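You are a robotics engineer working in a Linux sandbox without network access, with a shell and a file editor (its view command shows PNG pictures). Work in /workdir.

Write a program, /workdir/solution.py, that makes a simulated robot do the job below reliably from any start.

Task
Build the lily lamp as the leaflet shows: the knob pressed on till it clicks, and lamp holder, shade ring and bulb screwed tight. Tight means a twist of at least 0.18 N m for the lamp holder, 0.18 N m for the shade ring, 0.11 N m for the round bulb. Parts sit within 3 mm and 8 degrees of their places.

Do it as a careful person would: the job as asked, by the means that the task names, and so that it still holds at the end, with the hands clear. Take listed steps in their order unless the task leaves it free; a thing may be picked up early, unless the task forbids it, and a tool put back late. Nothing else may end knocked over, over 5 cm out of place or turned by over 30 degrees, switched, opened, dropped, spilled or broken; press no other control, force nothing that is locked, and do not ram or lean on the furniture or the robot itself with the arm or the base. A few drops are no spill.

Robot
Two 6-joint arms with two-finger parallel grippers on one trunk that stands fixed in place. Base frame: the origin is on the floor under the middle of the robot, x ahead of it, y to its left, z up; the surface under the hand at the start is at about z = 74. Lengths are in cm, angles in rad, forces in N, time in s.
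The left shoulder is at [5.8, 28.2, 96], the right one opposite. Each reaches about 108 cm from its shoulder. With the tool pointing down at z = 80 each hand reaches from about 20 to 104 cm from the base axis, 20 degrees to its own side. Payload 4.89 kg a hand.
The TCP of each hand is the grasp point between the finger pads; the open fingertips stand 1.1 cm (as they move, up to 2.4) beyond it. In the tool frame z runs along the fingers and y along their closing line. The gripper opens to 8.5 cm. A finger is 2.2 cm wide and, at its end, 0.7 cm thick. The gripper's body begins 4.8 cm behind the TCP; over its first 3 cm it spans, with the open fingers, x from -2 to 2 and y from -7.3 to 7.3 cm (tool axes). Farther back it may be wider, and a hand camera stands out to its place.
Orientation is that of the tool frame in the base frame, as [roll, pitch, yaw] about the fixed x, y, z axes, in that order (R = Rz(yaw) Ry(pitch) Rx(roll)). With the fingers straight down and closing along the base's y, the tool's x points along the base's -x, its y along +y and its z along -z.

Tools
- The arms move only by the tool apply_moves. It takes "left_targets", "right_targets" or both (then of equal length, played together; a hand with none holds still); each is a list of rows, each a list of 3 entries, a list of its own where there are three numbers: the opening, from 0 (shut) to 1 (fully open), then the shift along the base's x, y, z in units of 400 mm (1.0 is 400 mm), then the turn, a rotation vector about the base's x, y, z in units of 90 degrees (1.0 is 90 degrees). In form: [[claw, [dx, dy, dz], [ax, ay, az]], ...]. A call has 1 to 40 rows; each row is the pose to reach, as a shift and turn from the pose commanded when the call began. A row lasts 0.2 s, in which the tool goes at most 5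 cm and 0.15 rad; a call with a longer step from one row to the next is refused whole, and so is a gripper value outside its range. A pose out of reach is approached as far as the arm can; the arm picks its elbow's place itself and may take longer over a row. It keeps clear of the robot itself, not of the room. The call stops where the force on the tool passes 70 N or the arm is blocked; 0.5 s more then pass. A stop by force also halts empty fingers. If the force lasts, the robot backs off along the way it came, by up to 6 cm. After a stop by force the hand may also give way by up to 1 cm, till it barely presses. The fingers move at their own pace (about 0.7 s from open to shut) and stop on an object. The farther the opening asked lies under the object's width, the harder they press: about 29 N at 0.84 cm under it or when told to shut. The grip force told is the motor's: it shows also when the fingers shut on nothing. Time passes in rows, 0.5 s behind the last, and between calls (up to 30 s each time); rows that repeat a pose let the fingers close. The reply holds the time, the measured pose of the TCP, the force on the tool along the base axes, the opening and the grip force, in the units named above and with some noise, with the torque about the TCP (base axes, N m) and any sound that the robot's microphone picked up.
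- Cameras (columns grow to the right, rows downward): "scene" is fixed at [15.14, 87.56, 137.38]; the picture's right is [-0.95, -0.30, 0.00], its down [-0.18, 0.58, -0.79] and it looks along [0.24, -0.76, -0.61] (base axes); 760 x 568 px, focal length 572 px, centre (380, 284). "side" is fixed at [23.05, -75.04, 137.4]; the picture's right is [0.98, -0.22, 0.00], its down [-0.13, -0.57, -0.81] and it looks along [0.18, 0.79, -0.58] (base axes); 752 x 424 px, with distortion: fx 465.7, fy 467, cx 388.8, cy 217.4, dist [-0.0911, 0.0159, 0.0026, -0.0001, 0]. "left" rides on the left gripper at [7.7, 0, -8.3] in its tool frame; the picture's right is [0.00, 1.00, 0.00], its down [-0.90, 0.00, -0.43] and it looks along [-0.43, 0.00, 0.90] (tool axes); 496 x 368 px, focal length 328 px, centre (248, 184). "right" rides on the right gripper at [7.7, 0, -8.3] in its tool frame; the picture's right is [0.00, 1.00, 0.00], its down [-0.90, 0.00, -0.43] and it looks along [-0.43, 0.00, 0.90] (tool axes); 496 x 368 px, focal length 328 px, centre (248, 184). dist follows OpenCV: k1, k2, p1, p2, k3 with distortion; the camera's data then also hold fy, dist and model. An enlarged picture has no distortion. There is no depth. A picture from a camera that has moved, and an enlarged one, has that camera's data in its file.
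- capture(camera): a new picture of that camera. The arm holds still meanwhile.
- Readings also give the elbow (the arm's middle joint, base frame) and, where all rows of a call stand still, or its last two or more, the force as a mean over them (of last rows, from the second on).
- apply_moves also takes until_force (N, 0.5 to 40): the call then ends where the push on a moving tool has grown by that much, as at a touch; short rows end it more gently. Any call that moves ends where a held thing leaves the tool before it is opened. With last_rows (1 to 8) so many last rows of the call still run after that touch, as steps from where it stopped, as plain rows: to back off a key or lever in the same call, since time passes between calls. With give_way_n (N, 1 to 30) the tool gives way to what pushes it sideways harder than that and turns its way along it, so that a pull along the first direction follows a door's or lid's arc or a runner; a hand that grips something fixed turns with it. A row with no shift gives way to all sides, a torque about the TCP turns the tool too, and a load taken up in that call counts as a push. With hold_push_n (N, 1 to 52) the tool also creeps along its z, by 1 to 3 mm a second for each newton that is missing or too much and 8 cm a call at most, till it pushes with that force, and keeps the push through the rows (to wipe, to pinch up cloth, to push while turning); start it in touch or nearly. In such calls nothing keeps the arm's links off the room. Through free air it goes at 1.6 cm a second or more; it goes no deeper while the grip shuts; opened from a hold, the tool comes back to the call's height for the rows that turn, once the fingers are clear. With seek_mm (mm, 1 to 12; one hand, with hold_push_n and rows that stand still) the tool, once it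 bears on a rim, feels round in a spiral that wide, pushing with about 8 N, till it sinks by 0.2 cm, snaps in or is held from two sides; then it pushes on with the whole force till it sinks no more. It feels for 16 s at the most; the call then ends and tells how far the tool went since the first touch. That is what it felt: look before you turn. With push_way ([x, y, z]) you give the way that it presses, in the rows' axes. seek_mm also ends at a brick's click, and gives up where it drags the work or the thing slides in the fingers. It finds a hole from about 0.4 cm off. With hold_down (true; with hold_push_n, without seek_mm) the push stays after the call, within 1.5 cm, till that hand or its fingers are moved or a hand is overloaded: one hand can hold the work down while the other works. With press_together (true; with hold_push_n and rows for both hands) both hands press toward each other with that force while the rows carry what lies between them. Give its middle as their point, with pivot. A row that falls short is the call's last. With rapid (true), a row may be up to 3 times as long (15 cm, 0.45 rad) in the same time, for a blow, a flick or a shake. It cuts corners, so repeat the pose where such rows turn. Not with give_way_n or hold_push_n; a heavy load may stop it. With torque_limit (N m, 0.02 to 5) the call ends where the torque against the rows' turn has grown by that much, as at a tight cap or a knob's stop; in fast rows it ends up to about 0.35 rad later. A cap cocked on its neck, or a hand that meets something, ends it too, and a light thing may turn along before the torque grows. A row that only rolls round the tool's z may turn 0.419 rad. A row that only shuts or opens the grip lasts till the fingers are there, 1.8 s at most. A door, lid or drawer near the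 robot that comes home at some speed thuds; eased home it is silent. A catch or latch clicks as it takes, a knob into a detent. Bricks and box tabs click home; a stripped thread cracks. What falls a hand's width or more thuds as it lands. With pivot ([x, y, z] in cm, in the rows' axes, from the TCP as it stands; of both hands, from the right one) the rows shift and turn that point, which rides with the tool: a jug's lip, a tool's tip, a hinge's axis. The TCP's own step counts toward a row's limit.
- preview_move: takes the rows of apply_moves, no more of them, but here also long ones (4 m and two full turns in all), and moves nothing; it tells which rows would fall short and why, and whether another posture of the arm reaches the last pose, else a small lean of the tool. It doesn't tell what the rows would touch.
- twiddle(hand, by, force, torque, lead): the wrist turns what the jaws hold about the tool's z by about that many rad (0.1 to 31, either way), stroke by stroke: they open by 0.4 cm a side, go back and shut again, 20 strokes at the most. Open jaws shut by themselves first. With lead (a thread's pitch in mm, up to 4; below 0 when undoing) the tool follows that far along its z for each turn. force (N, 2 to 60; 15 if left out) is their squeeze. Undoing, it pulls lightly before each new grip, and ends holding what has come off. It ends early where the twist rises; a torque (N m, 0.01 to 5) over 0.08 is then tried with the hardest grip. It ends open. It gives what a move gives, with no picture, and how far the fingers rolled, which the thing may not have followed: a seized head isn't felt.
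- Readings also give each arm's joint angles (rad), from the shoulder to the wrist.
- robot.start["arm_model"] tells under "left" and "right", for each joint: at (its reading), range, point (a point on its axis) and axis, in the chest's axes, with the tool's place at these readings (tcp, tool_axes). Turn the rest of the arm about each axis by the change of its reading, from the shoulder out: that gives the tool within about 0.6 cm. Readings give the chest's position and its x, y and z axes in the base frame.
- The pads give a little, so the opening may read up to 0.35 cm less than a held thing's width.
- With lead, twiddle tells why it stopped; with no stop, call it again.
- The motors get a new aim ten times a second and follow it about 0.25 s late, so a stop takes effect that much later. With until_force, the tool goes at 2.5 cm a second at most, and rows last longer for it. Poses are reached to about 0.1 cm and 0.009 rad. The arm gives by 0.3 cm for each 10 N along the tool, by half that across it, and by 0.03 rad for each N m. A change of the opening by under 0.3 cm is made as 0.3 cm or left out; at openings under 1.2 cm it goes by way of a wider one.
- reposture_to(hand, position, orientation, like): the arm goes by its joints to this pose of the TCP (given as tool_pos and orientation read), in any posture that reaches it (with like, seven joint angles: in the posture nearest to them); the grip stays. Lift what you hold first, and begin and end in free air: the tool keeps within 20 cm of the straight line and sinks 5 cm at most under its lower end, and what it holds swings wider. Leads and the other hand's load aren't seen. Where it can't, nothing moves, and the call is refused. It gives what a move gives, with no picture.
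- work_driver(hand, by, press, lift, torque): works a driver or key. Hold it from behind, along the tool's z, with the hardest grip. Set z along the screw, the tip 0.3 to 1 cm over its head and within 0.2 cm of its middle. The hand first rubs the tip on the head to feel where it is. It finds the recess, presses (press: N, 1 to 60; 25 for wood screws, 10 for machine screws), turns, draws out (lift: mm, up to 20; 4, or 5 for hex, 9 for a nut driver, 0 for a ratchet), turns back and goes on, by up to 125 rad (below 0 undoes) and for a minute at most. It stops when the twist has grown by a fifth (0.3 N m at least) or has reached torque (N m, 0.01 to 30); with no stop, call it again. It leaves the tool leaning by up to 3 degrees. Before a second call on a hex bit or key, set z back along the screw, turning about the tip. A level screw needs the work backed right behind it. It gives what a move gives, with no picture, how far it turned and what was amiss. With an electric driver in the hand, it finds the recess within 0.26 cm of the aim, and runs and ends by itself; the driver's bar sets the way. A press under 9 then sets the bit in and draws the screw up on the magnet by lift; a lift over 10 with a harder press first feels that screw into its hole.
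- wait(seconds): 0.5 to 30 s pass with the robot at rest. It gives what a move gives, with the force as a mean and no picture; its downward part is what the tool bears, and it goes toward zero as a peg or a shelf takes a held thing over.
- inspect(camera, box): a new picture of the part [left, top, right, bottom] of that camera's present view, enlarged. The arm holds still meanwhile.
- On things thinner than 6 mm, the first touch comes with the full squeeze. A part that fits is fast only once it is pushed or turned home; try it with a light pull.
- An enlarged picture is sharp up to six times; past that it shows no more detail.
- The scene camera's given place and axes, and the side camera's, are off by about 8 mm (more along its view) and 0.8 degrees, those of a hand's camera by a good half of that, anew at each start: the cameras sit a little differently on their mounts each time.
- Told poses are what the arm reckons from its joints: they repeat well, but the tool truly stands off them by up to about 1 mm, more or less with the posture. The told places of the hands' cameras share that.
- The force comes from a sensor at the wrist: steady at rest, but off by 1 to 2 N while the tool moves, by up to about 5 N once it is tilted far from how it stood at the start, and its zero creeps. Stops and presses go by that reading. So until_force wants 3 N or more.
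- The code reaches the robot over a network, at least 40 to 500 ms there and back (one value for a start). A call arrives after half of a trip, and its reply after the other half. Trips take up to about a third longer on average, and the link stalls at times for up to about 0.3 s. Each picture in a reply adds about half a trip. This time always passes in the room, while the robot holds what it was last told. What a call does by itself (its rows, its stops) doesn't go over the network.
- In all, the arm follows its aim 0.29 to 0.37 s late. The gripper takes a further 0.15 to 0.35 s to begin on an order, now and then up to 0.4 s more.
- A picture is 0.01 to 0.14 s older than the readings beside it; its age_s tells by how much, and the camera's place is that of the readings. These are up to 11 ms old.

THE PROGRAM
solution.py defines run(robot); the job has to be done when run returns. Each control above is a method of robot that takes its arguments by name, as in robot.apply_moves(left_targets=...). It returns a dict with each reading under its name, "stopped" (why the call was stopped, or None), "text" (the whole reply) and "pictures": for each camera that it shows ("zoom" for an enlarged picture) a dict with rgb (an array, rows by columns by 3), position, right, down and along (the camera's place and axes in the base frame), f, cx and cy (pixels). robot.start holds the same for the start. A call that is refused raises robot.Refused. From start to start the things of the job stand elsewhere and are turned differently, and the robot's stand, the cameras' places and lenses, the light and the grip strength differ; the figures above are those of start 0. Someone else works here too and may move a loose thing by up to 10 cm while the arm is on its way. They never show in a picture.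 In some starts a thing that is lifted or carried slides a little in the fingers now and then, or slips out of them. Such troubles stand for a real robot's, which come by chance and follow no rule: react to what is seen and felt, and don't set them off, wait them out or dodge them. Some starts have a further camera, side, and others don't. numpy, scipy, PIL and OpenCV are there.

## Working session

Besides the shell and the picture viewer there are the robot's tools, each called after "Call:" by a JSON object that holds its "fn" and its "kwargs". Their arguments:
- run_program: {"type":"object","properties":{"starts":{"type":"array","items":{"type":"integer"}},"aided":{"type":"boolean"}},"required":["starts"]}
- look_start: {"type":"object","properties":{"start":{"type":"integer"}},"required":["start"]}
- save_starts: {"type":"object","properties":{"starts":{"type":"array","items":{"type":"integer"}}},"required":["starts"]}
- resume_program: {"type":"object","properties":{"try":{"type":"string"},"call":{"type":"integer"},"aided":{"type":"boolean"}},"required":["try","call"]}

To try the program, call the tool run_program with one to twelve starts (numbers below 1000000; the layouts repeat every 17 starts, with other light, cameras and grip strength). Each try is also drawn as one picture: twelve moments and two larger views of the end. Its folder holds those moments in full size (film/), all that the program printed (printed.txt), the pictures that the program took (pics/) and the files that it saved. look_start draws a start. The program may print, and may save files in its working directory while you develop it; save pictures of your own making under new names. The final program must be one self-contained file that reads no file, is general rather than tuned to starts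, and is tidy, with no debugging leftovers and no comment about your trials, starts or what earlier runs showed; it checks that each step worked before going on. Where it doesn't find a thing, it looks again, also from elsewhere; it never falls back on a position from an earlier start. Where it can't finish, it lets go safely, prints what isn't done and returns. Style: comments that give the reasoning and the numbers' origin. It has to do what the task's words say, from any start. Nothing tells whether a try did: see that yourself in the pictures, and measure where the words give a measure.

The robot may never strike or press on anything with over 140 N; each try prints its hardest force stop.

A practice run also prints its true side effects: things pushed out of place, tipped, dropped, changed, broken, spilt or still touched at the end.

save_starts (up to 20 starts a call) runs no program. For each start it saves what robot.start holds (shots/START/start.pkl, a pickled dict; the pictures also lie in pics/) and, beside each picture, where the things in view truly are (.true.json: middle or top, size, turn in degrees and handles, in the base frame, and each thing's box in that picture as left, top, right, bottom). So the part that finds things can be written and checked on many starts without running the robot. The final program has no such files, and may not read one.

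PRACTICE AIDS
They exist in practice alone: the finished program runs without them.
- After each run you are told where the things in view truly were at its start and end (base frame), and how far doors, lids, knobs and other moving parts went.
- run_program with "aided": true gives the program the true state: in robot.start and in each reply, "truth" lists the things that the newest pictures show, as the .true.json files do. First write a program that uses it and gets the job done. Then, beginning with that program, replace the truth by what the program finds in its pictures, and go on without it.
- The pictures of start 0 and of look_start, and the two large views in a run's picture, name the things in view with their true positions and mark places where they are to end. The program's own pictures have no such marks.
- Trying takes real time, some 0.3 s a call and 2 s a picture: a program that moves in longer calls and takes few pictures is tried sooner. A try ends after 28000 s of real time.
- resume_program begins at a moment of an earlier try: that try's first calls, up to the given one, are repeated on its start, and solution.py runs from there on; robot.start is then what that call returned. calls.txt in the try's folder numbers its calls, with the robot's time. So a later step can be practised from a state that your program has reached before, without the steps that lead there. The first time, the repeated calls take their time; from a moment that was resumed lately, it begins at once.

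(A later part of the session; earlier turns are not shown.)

```bash
cd /workdir && cat dev/src/00_head* dev/src/10_shapes* dev/src/12_parts* dev/src/15_hand*
```

```text
"""Builds the lily lamp of the leaflet with two arms and their hand cameras.

Every part has a measured shape model. The hand cameras find the parts by fitting
these models to the edges in their pictures; a planner then picks a hand and a grip
that can both take a part and bring it home without touching anything else. What the
hand holds is measured again before it goes onto the lamp, and each step is checked
by feel and in a picture before the next begins.

Lengths are in cm, angles in rad, forces in N. A pose is a 4 x 4 matrix.
"""
import functools
import itertools

import cv2
import numpy as np
from scipy.spatial import cKDTree
from scipy.spatial.transform import Rotation

UP = np.array([0.0, 0.0, 1.0])
DEG = np.pi / 180
TURN = 2 * np.pi


class Setback(Exception):
    """A step went wrong in a way that a new look and a new try may mend."""


# --------------------------------------------------------------------------- poses

def rot(vector):
    """Rotation matrix of a rotation vector."""
    return cv2.Rodrigues(np.asarray(vector, float))[0]


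def rotvec(matrix):
    return Rotation.from_matrix(matrix[:3, :3]).as_rotvec()


def pose(place=(0, 0, 0), axes=None):
    T = np.eye(4)
    T[:3, 3] = place
    if axes is not None:
        T[:3, :3] = axes
    return T


def shift(x=0.0, y=0.0, z=0.0):
    return pose((x, y, z))


def spin(x=0.0, y=0.0, z=0.0):
    return pose(axes=rot((x, y, z)))


def inverse(T):
    return pose(-T[:3, :3].T @ T[:3, 3], T[:3, :3].T)


def carry(T, points):
    """Points given in the frame T, told in the frame that T itself is given in."""
    return np.asarray(points, float) @ T[:3, :3].T + T[:3, 3]


def norm(v):
    return np.linalg.norm(v, axis=-1)


def unit(v):
    return v / np.maximum(norm(v), 1e-9)[..., None]


def wrap(angle, period=TURN):
    return (angle + period / 2) % period - period / 2


def between(a, b):
    """The shortest rotation vector that takes direction a to direction b."""
    axis = np.cross(a, b)
    return unit(axis) * np.arctan2(norm(axis), a @ b)


def tilt_of(T):
    return np.arccos(np.clip(T[2, 2], -1, 1))


def yaw_of(T):
    """The turn about the upright that is left when the tilt is taken out."""
    return np.arctan2(T[1, 0] - T[0, 1], T[0, 0] + T[1, 1])


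def upright(place, yaw=0.0):
    return pose(place, rot((0, 0, yaw)))


# The tool with its fingers straight down and closing along y; its camera is towards -x.
FINGERS_DOWN = spin(y=np.pi)


# -------------------------------------------------------------------------- shapes

class Shape:
    """A mesh of four-cornered faces, made of grids of points (rows x columns x 3)."""

    def __init__(self, grids):
        points, faces = [], []
        for grid in grids:
            index = sum(map(len, points)) + np.arange(grid.shape[0] * grid.shape[1]).reshape(grid.shape[:2])
            faces.append(np.stack([index[:-1, :-1], index[:-1, 1:], index[1:, 1:], index[1:, :-1]], -1).reshape(-1, 4))
            points.append(grid.reshape(-1, 3))
        self.points, merged = np.unique(np.round(np.vstack(points), 5) + 0.0, axis=0, return_inverse=True)
        self.faces = merged.ravel()[np.vstack(faces)]
        self.corners = self.points[self.faces]
        self.normals = unit(np.cross(self.corners[:, 2] - self.corners[:, 0], self.corners[:, 3] - self.corners[:, 1]))
        self.triangles = np.vstack([self.corners[:, :3], self.corners[:, [0, 2, 3]]])
        self.middle = (self.points.min(0) + self.points.max(0)) / 2
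        self.radius = norm(self.points - self.middle).max()
        sides = {}
        for number, face in enumerate(self.faces):
            for a, b in zip(face, np.roll(face, 1)):
                if a != b:
                    sides.setdefault((min(a, b), max(a, b)), []).append(number)
        self.edges = np.array(list(sides))
        self.beside = np.array([(faces[0], faces[-1]) for faces in sides.values()])
        bend = (self.normals[self.beside[:, 0]] * self.normals[self.beside[:, 1]]).sum(1)
        # Free rims and creases of over 35 degrees show from any side; other edges only as outline.
        self.sharp = (self.beside[:, 0] == self.beside[:, 1]) | (bend < np.cos(35 * DEG))
        self.clouds = {}

    def cloud(self, spacing):
        """Points all over the surface, about so far apart."""
        if spacing not in self.clouds:
            patches = []
            for a, b, c, d in self.corners:
                u, v = (np.linspace(0, 1, int(length / spacing * 1.4) + 2)
                        for length in (max(norm(b - a), norm(c - d)), max(norm(d - a), norm(c - b))))
                near, far = a + u[:, None] * (b - a), d + u[:, None] * (c - d)
                patches.append((near + v[:, None, None] * (far - near)).reshape(-1, 3))
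            points = np.vstack(patches)
            self.clouds[spacing] = points[np.unique(np.round(points / spacing), axis=0, return_index=True)[1]]
        return self.clouds[spacing]

    def lines(self, eye, spacing):
        """Points, with their directions, on the edges that an eye at this place may see."""
        facing = ((self.corners[:, 0] - eye) * self.normals).sum(1) > 0
        edges = self.edges[self.sharp | (facing[self.beside[:, 0]] != facing[self.beside[:, 1]])]
        start, way = self.points[edges[:, 0]], self.points[edges[:, 1]] - self.points[edges[:, 0]]
        ends = np.cumsum(norm(way))
        at = np.arange(spacing / 2, ends[-1], spacing)
        which = np.searchsorted(ends, at)
        share = 1 - (ends[which] - at) / norm(way)[which]
        return start[which] + share[:, None] * way[which], unit(way[which])


def turned(profile, place=(0, 0, 0), sides=32):
    """The grid of a body of revolution with this profile of (radius, height)."""
    radius, height = np.array(profile, float).T[:, :, None]
    angle = np.linspace(0, TURN, sides + 1)
    return np.stack([radius * np.cos(angle), radius * np.sin(angle), height + 0 * angle], -1) + place


def tube(radius, height, bore, mouth):
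    """The grid of a hub or sleeve, whose bore is chamfered out to mouth at both ends."""
    cut = mouth - bore
    return turned([(mouth, 0), (radius, 0), (radius, height), (mouth, height),
                   (bore, height - cut), (bore, cut), (mouth, 0)])


def petals(count, rows):
    """Grids of petals; a row is the distance from the axis, the half width there, and
    the heights of the rim and of the midrib."""
    reach, width, rim, rib = np.array(rows, float).T[:, :, None]
    across = np.linspace(-1, 1, 5)
    grid = np.stack([reach + 0 * across, width * across, rib + (rim - rib) * across ** 2], -1)
    return [carry(spin(z=TURN * i / count), grid) for i in range(count)]


def block(low, high):
    """The grids of a box."""
    (x0, y0, z0), (x1, y1, z1) = low, high
    ring = [(x0, y0), (x1, y0), (x1, y1), (x0, y1), (x0, y0)]
    return [np.array([[(x, y, z) for x, y in ring] for z in (z0, z1)], float)] + [
        np.array([[(x, y, z) for x in (x0, x1)] for y in (y0, y1)], float) for z in (z0, z1)]


# --------------------------------------------------------------------------- parts

class Kind:
    """What is known of a kind of part. Its frame has the origin in the middle of its
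    underside, z along its axis and x along a petal."""

    def __init__(self, name, grids, paints, period=0.0, reversible=False, painted=(0, np.inf),
                 tilts=(0, 18, 36, 144, 162, 180), lying=0):
        self.name, self.shape = name, Shape(grids)
        self.paints, self.painted = paints, painted     # its materials, and between which heights
        self.tilts = np.array(tilts) * DEG              # how it can rest, the usual way first
        self.lying = lying * DEG        # its tilt when it lies on flat ground, if it can
        self.period = period            # the turn after which it looks the same; 0 if it is round
        self.reversible = reversible    # the same either way up
        self.height = grids[0][..., 2].max()            # of its body or hub


class Thing:
    """A part and where it is."""

    def __init__(self, kind, T):
        self.kind, self.pose = kind, T

    @property
    def middle(self):
        return carry(self.pose, self.kind.shape.middle)

    @property
    def model(self):
        return self.kind.shape, self.pose

    def cloud(self, spacing=0.3):
        return carry(self.pose, self.kind.shape.cloud(spacing))


# All sizes were fitted to close pictures of the parts, to about 0.2 mm for the round bodies.
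FOOT_TOP, ROD_TOP, ROD_RADIUS = 2.2, 14.97, 0.485
SHAFT, SHAFT_LENGTH = np.array([3.4, -2.6, FOOT_TOP]), 1.0
GLOBE_HEIGHT, GLOBE_RADIUS = 4.61, 2.055
WHORL_HUB = tube(2.05, 1.17, 1.40, 1.50)

FOOT = Kind("lamp foot", [
    turned([(0, 0), (6.28, 0), (6.38, 0.1)] + [(6.03 + 0.35 * np.cos(a), FOOT_TOP - 0.35 + 0.35 * np.sin(a))
                                               for a in np.linspace(0, np.pi / 2, 5)] + [(0, FOOT_TOP)], sides=64),
    turned([(ROD_RADIUS, FOOT_TOP), (ROD_RADIUS, ROD_TOP - 0.1), (0.41, ROD_TOP), (0, ROD_TOP)], sides=16),
    turned([(0.265, 0), (0.265, SHAFT_LENGTH - 0.04), (0.25, SHAFT_LENGTH), (0, SHAFT_LENGTH)], SHAFT, 16)],
    ["olive"], TURN, painted=(0, FOOT_TOP), tilts=[0])
KNOB = Kind("knob", [turned([(0, 1), (0.28, 1), (0.28, 0.1), (0.4, 0), (1.0, 0), (1.11, 0.1), (1.11, 1.02),
                             (1.055, 1.04), (1.045, 1.495), (1.005, 1.59), (0, 1.59)])],
            ["brass"], tilts=(0, 18, 36, 90, 162, 180), lying=90)
SLEEVE = Kind("sleeve", [tube(1.09, 2.78, 0.533, 0.634)], ["dark green"], reversible=True, tilts=(0, 25, 65, 90), lying=90)
LEAF = Kind("leaf", [tube(1.185, 1.16, 0.52, 0.633)] + petals(1, [
    (1.08, 0.42, 0.26, 0.54), (1.57, 0.39, 0.47, 0.70), (2.06, 0.57, 0.68, 0.86), (2.71, 1.04, 0.99, 1.06),
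    (3.53, 1.61, 1.38, 1.32), (4.51, 2.08, 1.85, 1.62), (5.57, 2.26, 2.26, 1.90), (6.64, 2.06, 2.48, 2.09),
    (7.62, 1.58, 2.50, 2.17), (8.35, 1.03, 2.43, 2.17), (8.92, 0.47, 2.32, 2.15), (9.25, 0.03, 2.23, 2.23)]),
    ["green", "dark green"], TURN)
CALYX = Kind("calyx", [tube(1.29, 1.16, 0.53, 0.635)] + petals(5, [
    (1.19, 0.41, 0.12, 0.32), (1.44, 0.39, 0.15, 0.34), (1.69, 0.48, 0.19, 0.37), (2.03, 0.70, 0.24, 0.39),
    (2.45, 0.96, 0.30, 0.42), (2.95, 1.19, 0.38, 0.45), (3.49, 1.26, 0.44, 0.49), (4.04, 1.15, 0.49, 0.55),
    (4.54, 0.89, 0.52, 0.57), (4.92, 0.59, 0.55, 0.57), (5.21, 0.26, 0.56, 0.57), (5.38, 0.03, 0.57, 0.57)]),
    ["green", "dark green"], TURN / 5)
HOLDER = Kind("lamp holder", [turned([(0, 1), (0.45, 1), (0.45, 0.12), (0.57, 0), (2.09, 0), (2.09, 0.58),
                                      (1.36, 0.58), (1.36, 4.84), (1.30, 4.92), (0.82, 4.92), (0.72, 4.8),
                                      (0.72, 3.5), (0, 3.5)])], ["black"], tilts=(0, 18, 80, 100, 180), lying=100)
LARGE = Kind("large whorl", [WHORL_HUB] + petals(6, [
    (1.95, 0.56, 0.21, 0.31), (2.44, 0.52, 0.26, 0.31), (2.94, 0.73, 0.34, 0.34), (3.60, 1.35, 0.52, 0.39),
    (4.43, 2.21, 0.84, 0.52), (5.42, 2.93, 1.32, 0.76), (6.49, 3.20, 1.85, 1.16), (7.56, 2.99, 2.33, 1.70),
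    (8.55, 2.40, 2.77, 2.25), (9.30, 1.65, 3.11, 2.75), (9.88, 0.78, 3.40, 3.25), (10.21, 0.03, 3.60, 3.60)]),
    ["deep pink"], TURN / 6)
MEDIUM = Kind("medium whorl", [WHORL_HUB] + petals(6, [
    (1.95, 0.59, 0.25, 0.24), (2.35, 0.54, 0.25, 0.25), (2.75, 0.65, 0.29, 0.26), (3.29, 1.08, 0.41, 0.31),
    (3.96, 1.74, 0.68, 0.41), (4.76, 2.39, 1.14, 0.63), (5.63, 2.78, 1.75, 1.02), (6.50, 2.75, 2.39, 1.60),
    (7.30, 2.30, 3.01, 2.36), (7.90, 1.65, 3.53, 3.11), (8.37, 0.83, 3.96, 3.80), (8.64, 0.03, 4.25, 4.25)]),
    ["pale pink"], TURN / 6)
SMALL = Kind("small whorl", [WHORL_HUB] + petals(6, [
    (1.95, 0.59, 0.30, 0.23), (2.26, 0.54, 0.28, 0.24), (2.57, 0.59, 0.29, 0.25), (2.98, 0.79, 0.35, 0.28),
    (3.49, 1.24, 0.49, 0.33), (4.11, 1.77, 0.79, 0.45), (4.78, 2.20, 1.33, 0.70), (5.45, 2.43, 2.08, 1.20),
    (6.06, 2.23, 2.89, 1.99), (6.52, 1.70, 3.58, 2.87), (6.88, 0.94, 4.17, 3.72), (7.09, 0.03, 4.55, 4.55)]),
    ["white"], TURN / 6)
RING = Kind("shade ring", [tube(2.08, 1.185, 1.417, 1.52)], ["black"], reversible=True, tilts=(0, 18, 36, 90))
BULB = Kind("bulb", [turned([(0, 0), (0.39, 0), (0.67, 0.32), (0.67, 1.59), (0.91, 1.6), (0.965, 2.39), (1.353, 2.96)]
                            + [(GLOBE_RADIUS * np.cos(a), GLOBE_HEIGHT + GLOBE_RADIUS * np.sin(a))
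                               for a in np.linspace(-0.5, np.pi / 2, 10)])],
            ["cream"], painted=(1.6, np.inf), tilts=(71, 0, 57, 85), lying=71)

# The wooden board under the parts, with two pegs and a stand for the bulb. Its frame has
# the origin in the middle of its top. The heights were found by touch.
TABLE_LEVEL, BOARD_LEVEL = 74.0, 74.9
BOARD_HALF = np.array([17.5, 43.0])
BOARD = Shape(block((*-BOARD_HALF, TABLE_LEVEL - BOARD_LEVEL), (*BOARD_HALF, 0)))
STAND = Kind("bulb stand", [tube(1.6, 1.5, 0.75, 0.76)], ["wood"])
PEG = Kind("peg", [turned([(0.45, 0), (0.45, 1.5), (0, 1.5)], sides=12)], ["wood"])
FIXTURES = [(STAND, shift(-12.5, -25)), (PEG, shift(-13.5, 28.5)), (PEG, shift(-13.5, 40.5))]

# --------------------------------------------------------------------- the gripper

def tip_reach(gap):
    """How far the fingertips stand beyond the TCP; found by touching the board at these gaps."""
    return float(np.interp(gap, [0, 2.2, 3.2, 4.2, 5.5, 8.5], [2.40, 2.42, 2.33, 2.21, 2.0, 1.1]))


def finger_boxes(gap):
    """Boxes (low corner, high corner) round the fingers in the tool's frame, measured in
    pictures of one hand taken by the other: pad, its backing, the joint and the links."""
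    y, tip = gap / 2, tip_reach(gap)
    one = [((-1.1, y, tip - 3.75), (1.1, y + 0.66, tip)),
           ((-0.75, y + 0.6, tip - 3.8), (0.75, y + 1.32, tip - 0.65)),
           ((-1.4, y, tip - 5.5), (1.4, y + 2.9, tip - 3.75)),
           ((-1.9, 0.4 * y + 0.6, -5.5), (1.9, 0.7 * y + 4.2, tip - 5.4))]
    return one + [((x0, -y1, z0), (x1, -y0, z1)) for (x0, y0, z0), (x1, y1, z1) in one]


@functools.lru_cache(maxsize=64)
def finger_shape(gap):
    """The fingers as a screen for the camera, a millimetre too large so that their own
    edges aren't taken for those of a part."""
    return Shape([grid for low, high in finger_boxes(gap)
                  for grid in block(np.subtract(low, 0.1), np.add(high, 0.1))])


@functools.lru_cache(maxsize=64)
def hand_boxes(gap):
    """The middles and half sizes of boxes round the whole hand; the first four are the fingertips."""
    fingers, wide = finger_boxes(gap), 5.9 + 0.165 * gap
    boxes = np.array(fingers[:2] + fingers[4:6] + fingers[2:4] + fingers[6:] + [
        ((-2, -wide, -10.1), (2, wide, -4.8)),          # body
        ((-3.75, -3.75, -17), (3.75, 3.75, -10.1)),     # its round end
        ((-4.5, -4.5, -29), (4.5, 4.5, -17)),           # wrist
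        ((-5.7, -1.5, -12), (-3.5, 1.5, -8.3)),         # connector
        ((3.5, -1.3, -12.5), (7, 1.3, -9)),             # camera's stalk
        ((6.6, -1.3, -11.3), (10, 1.3, -7.9))], np.float32)     # camera
    return boxes.mean(1), (boxes[:, 1] - boxes[:, 0]) / 2
```

```bash
cd /workdir && cat dev/src/70_build*
```

```text
# ------------------------------------------------------------------------ building

ATTEMPTS = 3
HOVER = 3.0         # how high over its way in a held part is measured
STROKE = 2.75       # the roll on either side of a screwing stroke; 40 rows of ROW_TURN allow 2.8
# Where to try next if a part has landed on a rim: the chamfers take it in from 1.5 mm off.
ASIDE = [(0.0, 0.0)] + [(radius * np.cos(way), radius * np.sin(way)) for radius, count in ((0.17, 6), (0.34, 10))
                        for way in np.arange(count) * TURN / count]


class Builder:
    """Takes the parts and puts them onto the lamp."""

    def __init__(self, robot):
        self.link = Link(robot)
        self.bench = Bench(self.link)
        self.shunned = []       # plans that have failed
        self.taken = None       # the plan by which the part in hand was taken

    # ---- choosing

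    def plan(self, thing, goals, straight=False):
        bench = self.bench
        rest = [other for other in bench.loose if other is not thing]
        fast = bench.lamp + bench.fixtures
        return best_plan(bench.hands, thing, goals, Room(bench.board, [thing], rest + fast),
                         Room(bench.board, fast, rest), Room(bench.board, [], bench.lamp), straight, self.shunned)

    def free_spots(self, thing):
        """Places on the board with room for a thing and the hand, the nearest first."""
        bench = self.bench
        tree = cKDTree(np.vstack([other.cloud(0.6)[:, :2] for other in bench.others(thing)]))
        places = carry(bench.board, [(x, y, 0) for x in np.arange(-10, 11, 4) for y in np.arange(-34, 35, 4)])
        room = np.minimum(tree.query(places[:, :2])[0] - thing.kind.shape.radius, 8)
        # With the tool upright an arm can't come within 28 cm of its base.
        out = np.min([norm((places - hand.base)[:, :2]) for hand in bench.hands], axis=0) > 36
        order = np.argsort(0.05 * norm(places - thing.middle) - room)
        return [places[i] for i in order if room[i] > 3 and out[i]][:3]

    def detour(self, thing):
        """A plan that leaves a thing better placed for its step: upright, and in the open."""
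        if thing.kind is BULB:
            return self.plan(thing, alike(BULB, self.bench.fixtures[0].pose))
        for place in self.free_spots(thing):
            plan = self.plan(thing, alike(thing.kind, upright(place)))
            if plan:
                return plan
        return None

    # ---- taking and putting down

    def take(self, plan):
        """Takes a part up, after a last look on the way down: somebody may have moved it."""
        bench, hand, thing = self.bench, plan.arm, plan.thing
        known = min(bench.loose, key=lambda other: norm(other.middle - thing.middle))
        start, near, _ = way_in(plan.pick)
        hand.set_fingers(width_of(thing.kind) + PLAY)
        bench.travel(hand, start)
        screens = [other.model for other in bench.others(known) if norm(other.middle - thing.middle) < 20]
        view = hand.look(thing.middle, thing.kind.shape.radius + 1.5)
        seen, worth = fit_thing(thing, [view], screens, (0.2, 0.2, 0.003, 0.001, 0.001, 0.03), (0.3, 0.15, 0.08, 0.05))
        if worth < 0.35 or agreement(view, seen, bench.board, screens) < 0.15:
            raise Setback(f"the {thing.kind.name} isn't where it was")
        P = seen.pose @ inverse(thing.pose) @ plan.pick
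        way = way_in(P)
        try:
            stopped = hand.play(hand.line(hand.pose, way[1], 0.5) + hand.line(way[1], way[2], 0.5) + hand.line(way[2], P, 0.25), until_force=4)
            if stopped and norm(hand.pose[:3, 3] - P[:3, 3]) > 0.25:
                self.shunned.append(plan)
                raise Setback(f"the hand touched something on its way to the {thing.kind.name}")
            grip_pose = hand.pose
            hand.set_fingers(0)
            if abs(hand.gap - width_of(thing.kind)) > 0.3:
                hand.set_fingers(width_of(thing.kind) + PLAY)
                raise Setback(f"the fingers didn't get the {thing.kind.name}")
            held = inverse(grip_pose) @ seen.pose
            hand.load, self.taken = Thing(thing.kind, shift(y=-carry(held, grip_centre(thing.kind))[1]) @ held), P
            bench.loose.remove(known)
        finally:
            back = way[2] if norm(hand.pose[:3, 3] - P[:3, 3]) < 2 else hand.pose
            hand.follow(hand.line(hand.pose, back, 0.7) + hand.line(back, way[0], 2))

    def check_grip(self, hand):
        if hand.gap < width_of(hand.load.kind) - 0.4:
            kind, hand.load = hand.load.kind, None
            raise Setback(f"the {kind.name} has slipped out of the fingers")

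    def measure_load(self, hand):
        """Measures how the part sits in the fingers. The pads keep it centred between them
        and square to them, but it can slide along them and swing about their closing line."""
        self.check_grip(hand)
        part, tool = hand.held(hand.pose), hand.pose
        closing = tool[:3, 1]
        across = unit(np.cross(closing, part.pose[:3, 2]))
        frame = pose(carry(part.pose, grip_centre(part.kind)), np.stack([across, closing, np.cross(across, closing)], 1))
        view = hand.look(part.middle, part.kind.shape.radius + 1)

        def fitted(change):
            guess = Thing(part.kind, frame @ change @ inverse(frame) @ part.pose)
            return fit_thing(guess, [view], [], (0.2, 0.02, 0.2, 0.005, 0.06, 0.1), (0.3, 0.15, 0.08, 0.04), frame)

        seen, worth = fitted(np.eye(4))
        if worth < 0.7:
            changes = [change for way in (-1, 1) for change in (
                shift(x=0.5 * way), shift(z=0.5 * way), spin(y=0.15 * way), spin(z=0.12 * way), spin(z=0.25 * way))]
            seen, worth = max([(seen, worth + 0.03)] + [fitted(change) for change in changes], key=lambda entry: entry[1])
        if worth < 0.4:
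            raise Setback(f"the {part.kind.name} doesn't sit in the fingers as it was taken")
        # One picture tells the distance only by the size, to about 2 mm. Unless the part has
        # plainly slid, the distance at which it was taken is the better guess.
        slide, ray = carry(seen.pose, grip_centre(part.kind)) - frame[:3, 3], unit(frame[:3, 3] - view.eye[:3, 3])
        doubtful = ray * (ray @ slide) * (norm(slide) < 0.25)
        hand.load = Thing(part.kind, inverse(tool) @ shift(*-doubtful) @ seen.pose)

    def sink(self, hand, aim, legs):
        """Goes down over the tool pose aim till the part touches, in legs of (height over
        the aim, force, step). Gives the height at the touch."""
        for height, force, step in legs:
            touched = hand.feel(shift(z=height) @ aim, force, step)
            self.check_grip(hand)
            if touched:
                return hand.pose[2, 3] - aim[2, 3]
        raise Setback(f"the {hand.load.kind.name} met nothing where it should sit")

    def lower(self, hand, goal, depth):
        """Brings the held part down to a goal that lies so deep under the rim that it has to pass.

        A stop takes effect a quarter of a second late, so the steps are short where a touch is
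        expected: the foot tips over at 4 N sideways on the rod's top."""
        kind = hand.load.kind
        if kind is KNOB:
            legs = [(-1.4, 25, 0.1)]    # it clicks at 10 to 20 N, under which the arm gives 0.6
        else:
            legs = [(depth - 0.7, 3.5, 0.1), (0.5, 10, 0.4)] * (depth > 1.4) + [(-0.7, 4, 0.1)]
        for aside in ASIDE:
            aim = shift(*aside) @ goal @ inverse(hand.load.pose)
            hand.go(shift(z=depth + 0.5) @ aim, 1.0)
            if self.sink(hand, aim, legs) < max(0.3, 0.5 - depth):
                return
            hand.go(raised(hand.pose, aim[2, 3] + depth + 0.5), 1.0)
        raise Setback(f"the {kind.name} doesn't go on")

    def release(self, hand):
        """Opens the fingers and draws them straight up."""
        hand.set_fingers(width_of(hand.load.kind) + PLAY)
        hand.load = None
        hand.go(shift(z=3) @ hand.pose, 1.0)

    def set_down(self, plan):
        """Moves a part to another place on the board, or the bulb into its stand."""
        bench, hand, kind = self.bench, plan.arm, plan.thing.kind
        depth = STAND.height if norm(plan.goal[:3, 3] - bench.fixtures[0].pose[:3, 3]) < 1 else 0.0
        self.take(plan)
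        bench.travel(hand, shift(z=depth + HOVER) @ plan.goal @ inverse(hand.load.pose))
        self.measure_load(hand)
        self.lower(hand, plan.goal, depth)
        self.release(hand)
        thing = bench.examine(Thing(kind, plan.goal), bench.loose)
        if thing is None:
            raise Setback(f"the {kind.name} isn't where it was put down")
        bench.loose.append(thing)

    def put_back(self, hand):
        """Lays a held part down where it came from."""
        if hand.gap > width_of(hand.load.kind) - 0.4:
            way = way_in(self.taken)
            self.bench.travel(hand, way[0])
            hand.play(hand.line(way[0], way[2], 0.5) + hand.line(way[2], shift(z=-0.3) @ self.taken, 0.15), until_force=4)
            hand.set_fingers(width_of(hand.load.kind) + PLAY)
            hand.load = None
            hand.follow(hand.line(hand.pose, way[2], 0.7) + hand.line(way[2], way[0], 2))
        hand.load = None

    # ---- screwing

    def turn_about(self, hand, centre, angle, pace=ROW_TURN, **options):
        """Turns the tool about the upright through a centre, clockwise from above for a positive angle."""
        start, count = hand.pose, int(np.ceil(abs(angle) / pace))
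        return hand.play([pose(centre) @ spin(z=-angle * (i + 1) / count) @ pose(-centre) @ start
                          for i in range(count)], **options)

    def regrip(self, hand, seat):
        """Takes a new hold, square on the axis and at the start of a stroke."""
        kind = hand.load.kind
        hand.set_fingers(width_of(kind) + PLAY)
        T = seat @ grip(kind, 0, 0, GRIPS[kind][1][0] + 0.2, False)
        hand.go(hand.rolled(T, hand.roll), 0.5)
        hand.twist(-STROKE - hand.roll)
        hand.go(hand.rolled(T, -STROKE))
        hand.set_fingers(0)
        self.check_grip(hand)

    def screw(self, hand, step):
        """Turns a part down in strokes under a light push, then tightens it in small steps."""
        seat = self.bench.foot @ step.seat
        for _ in range(9):
            if self.turn_about(hand, seat[:3, 3], STROKE - hand.roll, hold_push_n=4, torque_limit=0.1):
                break
            self.regrip(hand, seat)
        else:
            raise Setback(f"the {step.kind.name} turns and turns without getting tight")
        self.regrip(hand, seat)
        hand.set_fingers(width_of(step.kind) + PLAY)
        zero = self.link.call("wait", seconds=1)[f"{hand.side}_moment"][2]
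        hand.set_fingers(0)
        twists = []
        for _ in range(40):
            self.turn_about(hand, seat[:3, 3], 0.04)
            twists.append(hand.read("moment")[2] - zero)
            if np.mean(twists[-2:]) > step.twist:
                return
        raise Setback(f"the {step.kind.name} doesn't get tight")

    # ---- the steps

    def plan_step(self, step):
        """The best way to do a step, after moving the part to where it can be taken for it, if need be."""
        bench = self.bench
        for _ in range(3):
            things = [thing for thing in bench.loose if thing.kind is step.kind]
            if not things:
                raise Setback(f"the {step.kind.name} isn't to be seen")
            plans = [self.plan(thing, alike(step.kind, bench.foot @ step.seat), step.twist > 0) for thing in things]
            if any(plans):
                return min(filter(None, plans), key=lambda plan: plan.cost)
            plan = next(filter(None, map(self.detour, things)), None)
            if plan is None:
                break
            self.set_down(plan)
        raise Setback(f"the {step.kind.name} can't be taken as it lies")

    def mount(self, step):
        bench = self.bench
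        plan = self.plan_step(step)
        hand, seat = plan.arm, inverse(bench.foot) @ plan.goal
        if bench.sighted_by is not hand:
            bench.sight_lamp(hand)
        self.take(plan)
        Q = bench.foot @ seat @ inverse(hand.load.pose)
        if step.twist:
            seat = seat @ spin(z=hand.roll_at(Q) + STROKE)
        bench.travel(hand, shift(z=step.depth + HOVER) @ bench.foot @ seat @ inverse(hand.load.pose))
        self.measure_load(hand)
        self.aim_at_lamp(hand, step)
        if step.twist:
            self.lower(hand, shift(z=step.depth - 0.1) @ bench.foot @ seat, 0.1) if step.kind is not BULB else self.lower(hand, shift(z=0.5) @ bench.foot @ seat, step.depth - 0.5)
            self.screw(hand, step)
        else:
            self.lower(hand, bench.foot @ seat, step.depth)
        self.release(hand)
        self.confirm(hand, step, seat)

    def aim_at_lamp(self, hand, step):
        """A last look past the held part, from almost the posture in which it goes on."""
        bench = self.bench
        view = hand.look(carry(bench.foot, 0.5 * (step.seat[2, 3] + step.depth) * UP), 8)
        foot, worth = fit_lamp([view], bench.foot, bench.mounted, [hand.held(hand.pose).model],
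                               (0.1, 0.1, 0.003, 0.01), (0.2, 0.1, 0.05))
        if len(worth) > 50:
            if worth.mean() < 0.3:
                raise Setback("the lamp isn't where it was")
            bench.foot = upright((*foot[:2, 3], BOARD_LEVEL), yaw_of(foot))

    def confirm(self, hand, step, seat):
        bench = self.bench
        bench.mounted.append(Thing(step.kind, seat))
        views = bench.sight_lamp(hand)
        *rest, part = bench.lamp
        seen, worth = fit_thing(part, views, [other.model for other in rest], (0.1, 0.1, 0.3, 0.03, 0.03, 0.1), (0.3, 0.15, 0.08, 0.05))
        return inverse(part.pose) @ seen.pose, worth

    def put_all_back(self):
        for hand in self.bench.hands:
            if hand.load:
                self.put_back(hand)

    def build(self):
        bench = self.bench
        for _ in range(ATTEMPTS):
            try:
                self.put_all_back()
                if bench.foot is None:
                    bench.find_workplace()
                for hand in bench.hands:
                    if hand.camera.mount is NOMINAL_MOUNT:
                        bench.calibrate_camera(hand)
                bench.take_stock()
                while len(bench.mounted) < len(STEPS):
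                    self.mount(STEPS[len(bench.mounted)])
                break
            except Setback as setback:
                print(f"Setback: {setback}.")
        self.put_all_back()
        for hand in bench.hands:
            bench.park(hand)


def run(robot):
    Builder(robot).build()
```

```bash
cd /workdir && cat dev/src/20_arm* dev/src/60_bench*
```

```text
# ---------------------------------------------------------------------------- arms

# Link lengths and joint ranges, as robot.start["arm_model"] gives them for the right arm;
# the left arm is its mirror image. The ranges are cut short by a margin; the elbow's also
# by what keeps the forearm off the upper arm.
ARM_BASE = np.array([6.0, -42.0, 96.0])
UPPER_ARM, FOREARM, SIDE_STEP, WRIST_STEP, HAND_LENGTH = 42.5, 39.2, 13.4, 10.0, 24.2
JOINT_LOW = np.array([-2.8, -1.55, 0.3, -1.05, 0.3, -2.97])
JOINT_HIGH = np.array([2.8, 1.85, 2.70, 4.65, 2.8, 2.97])
ROLL_LIMIT = JOINT_HIGH[5]

FULL_GAP = 8.5
ROW_STEP, ROW_TURN, ROW_ROLL = 4.5, 0.14, 0.40   # a tenth under what a row may do
MAX_ROWS = 40


class Arm:
    """One arm: its readings, its inverse kinematics and its moves."""

    def __init__(self, link, side):
        self.link, self.side = link, side
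        self.sign = 1.0 if side == "right" else -1.0
        self.mirror = np.array([1.0, self.sign, 1.0])
        self.base = ARM_BASE * self.mirror
        self.opening = 0.0 if self.read("grasp_force") > 5 else min(self.gap, FULL_GAP)

    def read(self, name):
        return np.array(self.link.readings[f"{self.side}_{name}"])

    @property
    def pose(self):
        return pose(self.read("tool_pos"), Rotation.from_euler("xyz", self.read("orientation")).as_matrix())

    @property
    def gap(self):
        return float(self.read("finger_gap"))

    @property
    def roll(self):
        """The last joint, counted positive about the tool's z."""
        return self.sign * self.read("joint angles")[6]

    def solve(self, T):
        """Joint angles (elbow up) for a tool pose, and the places of the wrist's middle,
        of the joint before it and of the forearm's end; None where the arm is too short."""
        x, y, z = T[:3, :3].T * self.mirror
        wrist = T[:3, 3] * self.mirror - HAND_LENGTH * z - ARM_BASE
        radius = np.hypot(wrist[0], wrist[1])
        if radius <= SIDE_STEP:
            return None
        q1 = np.arctan2(wrist[1], wrist[0]) - np.arcsin(SIDE_STEP / radius)
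        out, across = np.array([np.cos(q1), np.sin(q1), 0]), np.array([-np.sin(q1), np.cos(q1), 0])
        q5 = np.arccos(np.clip(z @ across, -1, 1))
        step = unit((z @ out) * UP - z[2] * out)
        knuckle = wrist - WRIST_STEP * step
        a, b = knuckle @ out, knuckle[2]
        bend = (a * a + b * b - UPPER_ARM ** 2 - FOREARM ** 2) / (2 * UPPER_ARM * FOREARM)
        if abs(bend) >= 1:
            return None
        q3 = np.arccos(bend)
        q2 = np.arctan2(a, b) - np.arctan2(FOREARM * np.sin(q3), UPPER_ARM + FOREARM * bend)
        q4 = (q2 + q3 + np.pi / 2 - np.arctan2(step @ out, step[2]) + 1.3) % TURN - 1.3
        q6 = np.arctan2(step @ y, -step @ x)
        places = (np.array([wrist, knuckle, knuckle - SIDE_STEP * across]) + ARM_BASE) * self.mirror
        return np.array([q1, q2, q3, q4, q5, q6]), places

    def reaches(self, T):
        found = self.solve(T)
        return found is not None and bool(np.all((found[0] > JOINT_LOW) & (found[0] < JOINT_HIGH)))

    def roll_at(self, T):
        return self.solve(T)[0][5]

    def rolled(self, T, roll):
        """The pose T, turned about the tool's z till the last joint stands at roll."""
        return T @ spin(z=roll - self.roll_at(T))

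    # ---- paths: lists of poses, a row apart

    @staticmethod
    def eased(rows):
        """Shares of a way that takes so many rows at full pace; half pace at its ends
        keeps the arm from overshooting."""
        pace = np.ones(int(np.ceil(rows + 1 + 1e-6)))
        pace[[0, -1]] = 0.5
        return np.cumsum(pace) / pace.sum()

    def line(self, A, B, step=ROW_STEP, turn=ROW_TURN):
        way, twist = B[:3, 3] - A[:3, 3], rotvec(B @ inverse(A))
        return [pose(A[:3, 3] + u * way, rot(u * twist) @ A[:3, :3])
                for u in self.eased(max(norm(way) / step, norm(twist) / turn))]

    def arc(self, A, B):
        """A way from A to B that bends round the arm's base, near which the tool can't go,
        and on which the last joint runs evenly, so never into its stop. None if out of reach."""
        ends = [T[:3, 3] - self.base for T in (A, B)]
        a, b = (np.array([np.hypot(p[0], p[1]), np.arctan2(p[1], p[0]), p[2]]) for p in ends)
        lean = between(A[:3, 2], B[:3, 2])
        if self.solve(A) is None or self.solve(B) is None:
            return None
        first, last = self.roll_at(A), self.roll_at(B)

        def at(u):
            radius, bearing, height = a + u * (b - a)
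            T = pose(self.base + [radius * np.cos(bearing), radius * np.sin(bearing), height],
                     rot(u * lean) @ A[:3, :3])
            return self.rolled(T, first + u * (last - first)) if self.solve(T) else None

        coarse = [at(u) for u in np.linspace(0, 1, 9)]
        if any(T is None for T in coarse):
            return None
        rows = 8.4 * max(max(norm(Q[:3, 3] - P[:3, 3]) / ROW_STEP, norm(rotvec(Q @ inverse(P))) / ROW_TURN)
                         for P, Q in zip(coarse, coarse[1:]))
        path = [at(u) for u in self.eased(rows)]
        return None if any(T is None for T in path) else path

    # ---- moves

    def play(self, path, **options):
        """Runs a path with the present opening. Tells why it stopped early, or None."""
        claw = float(np.clip(self.opening / FULL_GAP, 0, 1))
        for first in range(0, len(path), MAX_ROWS):
            here = self.pose
            rows = [[claw, ((T[:3, 3] - here[:3, 3]) / 40).tolist(),
                     (rotvec(T @ inverse(here)) / (np.pi / 2)).tolist()] for T in path[first:first + MAX_ROWS]]
            reply = self.link.call("apply_moves", **{f"{self.side}_targets": rows}, **options)
            if reply["stopped"]:
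                return reply["stopped"]
        return None

    def follow(self, path):
        """A move through free air, which has to arrive."""
        stopped = self.play(path)
        if stopped or norm(self.pose[:3, 3] - path[-1][:3, 3]) > 0.5:
            raise Setback(f"the {self.side} arm didn't get through: {stopped or 'out of reach'}")

    def go(self, T, step=ROW_STEP):
        self.follow(self.line(self.pose, T, step))

    def feel(self, T, force=4.0, step=0.5):
        """Moves towards T till something is touched; tells whether it was."""
        return self.play(self.line(self.pose, T, step), until_force=force) is not None

    def set_fingers(self, opening):
        """A row that only works the grip lasts till the fingers are there."""
        self.opening = opening
        claw = float(np.clip(opening / FULL_GAP, 0, 1))
        self.link.call("apply_moves", **{f"{self.side}_targets": [[claw, [0, 0, 0], [0, 0, 0]]] * 2})

    def twist(self, angle, pace=ROW_ROLL, **options):
        """Rolls the tool about its own z."""
        count = int(np.ceil(abs(angle) / pace))
        axis, claw = self.pose[:3, 2], float(np.clip(self.opening / FULL_GAP, 0, 1))
        rows = [[claw, [0, 0, 0], (axis * angle * (i + 1) / count / (np.pi / 2)).tolist()] for i in range(count)]
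        return self.link.call("apply_moves", **{f"{self.side}_targets": rows}, **options)["stopped"]


class Link:
    """The line to the robot; it keeps the newest readings, which picture replies lack."""

    def __init__(self, robot):
        self.robot = robot
        self.readings = robot.start if "left_tool_pos" in robot.start else robot.wait(seconds=0.5)
        self.sounds = []

    def call(self, name, **arguments):
        try:
            reply = getattr(self.robot, name)(**arguments)
        except self.robot.Refused as refusal:
            raise Setback(f"{name} was refused: {refusal}") from refusal
        if "left_tool_pos" in reply:
            self.readings = reply
        if reply.get("heard"):
            self.sounds.append(str(reply["heard"]))
        return reply



# --------------------------------------------------------------------- the leaflet

class Step:
    """A step of the leaflet. Heights are those of the part's underside over the foot's: where it
    sits, and where it first meets what it goes onto. A screwed part has a twist to end with."""

    def __init__(self, kind, height, entry, yaw=0, place=(0, 0), twist=0.0):
        self.kind, self.twist, self.depth = kind, twist, entry - height
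        self.seat = upright((*place, height), yaw * DEG)


# The turns are read off the leaflet's view from above, relative to the knob. The twists are half
# as much again as the task asks, as the wrist's reading of them has a noise of 0.03 N m.
HOLDER_TOP = 14.2 + HOLDER.height
STEPS = [Step(KNOB, FOOT_TOP, FOOT_TOP + SHAFT_LENGTH, place=SHAFT[:2]),
         Step(SLEEVE, 2.2, ROD_TOP), Step(LEAF, 5.0, ROD_TOP, 200),
         Step(SLEEVE, 6.2, ROD_TOP), Step(LEAF, 9.0, ROD_TOP, 20),
         Step(SLEEVE, 10.2, ROD_TOP), Step(CALYX, 13.0, ROD_TOP),
         Step(HOLDER, 14.2, ROD_TOP, twist=0.27),
         Step(LARGE, 14.8, HOLDER_TOP), Step(MEDIUM, 16.0, HOLDER_TOP, 30), Step(SMALL, 17.2, HOLDER_TOP),
         Step(RING, 18.4, HOLDER_TOP, twist=0.27), Step(BULB, 17.5, HOLDER_TOP, twist=0.165)]

# Large parts of a plain colour are looked for first, so that they can't be taken for smaller ones.
SEARCH_ORDER = (LARGE, MEDIUM, SMALL, CALYX, LEAF, BULB, HOLDER, RING, KNOB, SLEEVE)


# ------------------------------------------------------------ looking at the bench

class Hand(Arm):
    """An arm with its camera, and with its load: a thing whose pose is told in the tool's frame."""

    def __init__(self, link, side):
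        super().__init__(link, side)
        self.camera, self.load = Camera(), None
        self.home = self.rolled(pose((42, -58 * self.sign, 112)) @ FINGERS_DOWN, 0)

    def held(self, tool):
        return Thing(self.load.kind, tool @ self.load.pose)

    def look(self, at=None, half=None):
        """A picture; if a place is given, enlarged to reach half cm above and below it."""
        if at is None:
            picture = self.link.call("capture", camera=self.side)["pictures"][self.side]
        else:
            seen = carry(inverse(self.pose @ self.camera.mount), at)
            size = np.minimum(PICTURE_SIZE, 2 * PICTURE_FOCAL * half / seen[2] * PICTURE_SIZE / PICTURE_SIZE[1])
            corner = np.clip((PICTURE_SIZE - size) / 2 + PICTURE_FOCAL * seen[:2] / seen[2], 0, PICTURE_SIZE - size)
            box = np.concatenate([corner, corner + size]).astype(int).tolist()
            picture = self.link.call("inspect", camera=self.side, box=box)["pictures"]["zoom"]
        return View(self.camera, picture, self.pose, self.gap)

    def gaze(self, at, distance, bearing, slant, pixel=(248, 130)):
        """The tool's pose for a look at a place, from a bearing and so far off the upright. The
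        usual pixel lies clear of the fingers, 16 degrees from their direction."""
        T = upright((0, 0, 0), bearing + np.pi) @ spin(y=16 * DEG - slant) @ FINGERS_DOWN
        ray = unit(np.append((pixel - PICTURE_SIZE / 2) / PICTURE_FOCAL, 1))
        return shift(*(at - carry(T @ self.camera.mount, distance * ray))) @ T


def raised(T, height):
    return shift(z=max(0.0, height - T[2, 3])) @ T


class Bench:
    """What is known of the board, the lamp and the loose parts, and the looks that find it out."""

    def __init__(self, link):
        self.hands = [Hand(link, side) for side in ("left", "right")]
        self.board = self.foot = None
        self.mounted = []           # the parts on the lamp, in the foot's frame
        self.loose = []
        self.sighted_by = None      # the hand that has last measured the lamp's place

    @property
    def lamp(self):
        return assembled(self.foot, self.mounted)

    @property
    def fixtures(self):
        return [Thing(kind, self.board @ T) for kind, T in FIXTURES]

    def others(self, thing):
        return [other for other in self.lamp + self.fixtures + self.loose if other is not thing]

    def needed(self, kind):
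        return sum(step.kind is kind for step in STEPS[len(self.mounted):])

    # ---- getting about

    def travel(self, hand, B):
        """Straight up, across and straight down to B. The way across is over the lamp's top,
        so it stays free even if somebody has moved things. The other hand makes room first."""
        for other in self.hands:
            if other is not hand:
                self.park(other)
        self.cross(hand, B)

    def park(self, hand):
        if norm(hand.pose[:3, 3] - hand.home[:3, 3]) > 2:
            self.cross(hand, hand.home)

    def cross(self, hand, B):
        A, room = hand.pose, Room(self.board, [], self.lamp)
        below = max(T[2, 3] - hand.held(T).cloud()[:, 2].min() for T in (A, B)) if hand.load else 0
        lowest = room.points[:, 2].max() + max(below, 3) + 2
        for height in lowest + np.arange(0, 25, 4):
            ends = raised(A, height), raised(B, height)
            across = hand.arc(*ends)
            if across and all(room.hand_room(T, hand.gap) > 1 and room.room_for(hand.solve(T)[1]) > JOINT_RADIUS
                              for T in across):
                return hand.follow(hand.line(A, ends[0]) + across + hand.line(ends[1], B))
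        raise Setback(f"the {hand.side} arm has no free way")

    def close_views(self, hands, at, half, marks, screens, slant):
        """Two enlarged pictures of a place by one hand, from at least 28 degrees apart. The marks
        should show past the screens; the first picture is taken near the given slant."""
        room, distance = Room(self.board, [], self.others(None)), max(24, 3 * half)
        triangles = np.vstack([carry(thing.pose, thing.kind.shape.triangles) for thing in screens])
        options = []
        for hand, tilt, bearing in itertools.product(hands, np.array([0, 15, 30, 45]) * DEG, np.arange(12) * 30 * DEG):
            T = hand.gaze(at, distance, bearing, tilt)
            if hand.reaches(T) and hand.sign * T[1, 3] < FARTHEST_ACROSS:
                eye = T @ hand.camera.mount
                unseen = hidden(carry(inverse(eye), marks), carry(inverse(eye), triangles)).mean()
                options.append((3 * unseen + 0.02 * hand.sign * at[1], tilt, unit(eye[:3, 3] - at), hand, T))
        chosen, roll = [], 0.0
        for wanted in (slant, 30 * DEG):
            for _, _, way, hand, T in sorted(options, key=lambda o: o[0] + abs(o[1] - wanted) + 0.1 * abs(o[3].roll_at(o[4]) - roll)):
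                if (all(hand is first and way @ other < np.cos(28 * DEG) for first, other, _ in chosen)
                        and all(room.suits(hand, X) and room.hand_room(X, hand.gap) > 2.5 for X in above(T, (0, 4, 8, 14)))):
                    chosen.append((hand, way, T))
                    roll = hand.roll_at(T)
                    break
        views = []
        for hand, _, T in chosen:
            self.travel(hand, T)
            views.append(hand.look(at, half))
        return views

    # ---- the first look

    def find_workplace(self):
        """Finds the board and the foot from high above, where nothing can be in the arms' way."""
        for x in (56, 44, 68):
            views = []
            for hand in self.hands:
                T = hand.gaze(np.array([x, 4 - 24 * hand.sign, BOARD_LEVEL]), 66, -hand.sign * np.pi / 2, 0)
                start = raised(hand.pose, 112)
                hand.follow(hand.line(hand.pose, start) + hand.arc(start, T))
                views.append(hand.look())
            self.board = find_board(views)
            if self.board is not None:
                for view in views:
                    balance(view, self.board)
                self.foot = find_lamp(views, self.board, [], 0.0)
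            if self.foot is not None:
                return
        raise Setback("the board with the lamp's foot isn't to be seen")

    def calibrate_camera(self, hand):
        """Six looks at the foot, at other rolls, distances, slants and places in the picture."""
        at, views = carry(self.foot, 6 * UP), []
        room = Room(self.board, [], self.lamp)
        for roll, distance, slant, pixel in ((-2.4, 27, 16, (248, 130)), (-0.8, 36, 16, (130, 110)), (0.8, 27, 16, (330, 130)),
                                             (2.4, 36, 16, (248, 170)), (0, 30, 36, (248, 130)), (0, 30, -4, (248, 130))):
            side = hand.rolled(pose(at + 20 * UP) @ FINGERS_DOWN, roll)[:3, 0]
            T = raised(hand.gaze(at, distance, np.arctan2(side[1], side[0]), slant * DEG, pixel), BOARD_LEVEL + ROD_TOP + 6)
            if room.suits(hand, T) and room.hand_room(T, hand.gap) > 2:
                self.travel(hand, T)
                views.append(hand.look(at, 8))
        foot, _ = calibrate(views, self.foot, (1.0, 0.6, 0.3, 0.15))
        foot, worth = calibrate(views, find_lamp_yaw(views, self.board, foot, []), (0.15, 0.07, 0.04))
        if worth < 0.45:
            hand.camera.mount = NOMINAL_MOUNT
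            raise Setback(f"the foot's pictures don't fit the {hand.side} camera")
        self.foot, self.sighted_by = foot, hand

    # ---- taking stock

    def survey(self, places, height):
        """Pictures straight down on these places of the board's frame."""
        views = []
        for x, y in places:
            at = carry(self.board, (x, y, 0))
            hand = self.hands[int(y < 0)]
            for bearing in hand.sign * np.array([-90, 180, 90, 0]) * DEG:
                T = hand.gaze(at, height, bearing, 0)
                if hand.reaches(T):
                    self.travel(hand, T)
                    views.append(hand.look())
                    break
        return views

    def lamp_views(self, hand):
        """Close pictures that show the knob's place and the lamp's top, if any can."""
        top = HOLDER_TOP if any(part.kind is HOLDER for part in self.mounted) else ROD_TOP
        marks = carry(self.foot, [SHAFT + 1.8 * UP, (0, 0, top + 0.2)])
        return self.close_views([hand], carry(self.foot, 0.5 * top * UP), 0.7 * top, marks, self.lamp, 30 * DEG)

    def sight_lamp(self, hand, anew=False):
        """Measures the lamp's place with the hand that is to work on it, so that most of that arm's
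        own error cancels. If it was only just found anew, its turn is sought too. Gives the pictures."""
        views, foot = self.lamp_views(hand), self.foot
        if anew:
            foot, _ = fit_lamp(views, foot, [], [], (1, 1, 0.01, 0.01), (1.0, 0.6, 0.3, 0.15))
            foot = find_lamp_yaw(views, self.board, foot, self.mounted)
        foot, worth = fit_lamp(views, foot, self.mounted, [], (0.3, 0.3, 0.003, 0.05), (0.4, 0.2, 0.1, 0.05))
        if len(worth) < 50 or worth.mean() < 0.4:
            raise Setback("the lamp isn't where it was")
        self.foot, self.sighted_by = upright((*foot[:2, 3], BOARD_LEVEL), yaw_of(foot)), hand
        return views

    def examine(self, guess, beside):
        """A loose part's exact pose from close by, or None if it isn't there."""
        cloud = guess.cloud(0.6)
        near = [other for other in self.lamp + self.fixtures + beside if norm(other.middle - guess.middle) < 25]
        views = self.close_views(self.hands, guess.middle, guess.kind.shape.radius + 1.5,
                                 cloud[::len(cloud) // 30 + 1], self.lamp + near, 0.0)
        return measure(guess, views, self.board, near) if len(views) == 2 else None

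    def take_stock(self):
        """Finds the lamp and measures all parts that are still to go onto it. What a
        round of pictures doesn't show is sought in the next, from other places."""
        self.loose = []
        rounds = (([(-4, y) for y in (42, 24, 6, -6, -24, -42)], 42),
                  ([(x, y) for y in (50, 30, 12, -12, -30, -50) for x in (-16, 10)], 42),
                  ([(x, y) for y in (60, 20, -20, -60) for x in (-10, 20)], 56))
        for number, (places, height) in enumerate(rounds):
            views = self.survey(places, height)
            if number == 0:
                self.board = fit_board(views, self.board, (1.0, 0.4, 0.2))
                self.find_lamp_again(views)
            guesses = []
            for kind in SEARCH_ORDER:
                missing = self.needed(kind) - sum(thing.kind is kind for thing in self.loose)
                if missing:
                    guesses += search(views, kind, missing, self.board, self.lamp + self.loose + guesses)
            guesses.sort(key=lambda guess: guess.middle[1])
            while guesses:
                thing = self.examine(guesses.pop(), self.loose + guesses)
                if thing:
                    self.loose.append(thing)
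            if len(self.loose) == len(STEPS) - len(self.mounted):
                return

    def find_lamp_again(self, views):
        foot = find_lamp(views, self.board, self.mounted, yaw_of(self.foot))
        if foot is None:
            raise Setback("the lamp isn't to be seen")
        if norm(foot[:2, 3] - self.foot[:2, 3]) > 1.5 or self.sighted_by is None:
            self.foot = foot
            self.sight_lamp(self.hands[int(foot[1, 3] < 0)], anew=True)
```

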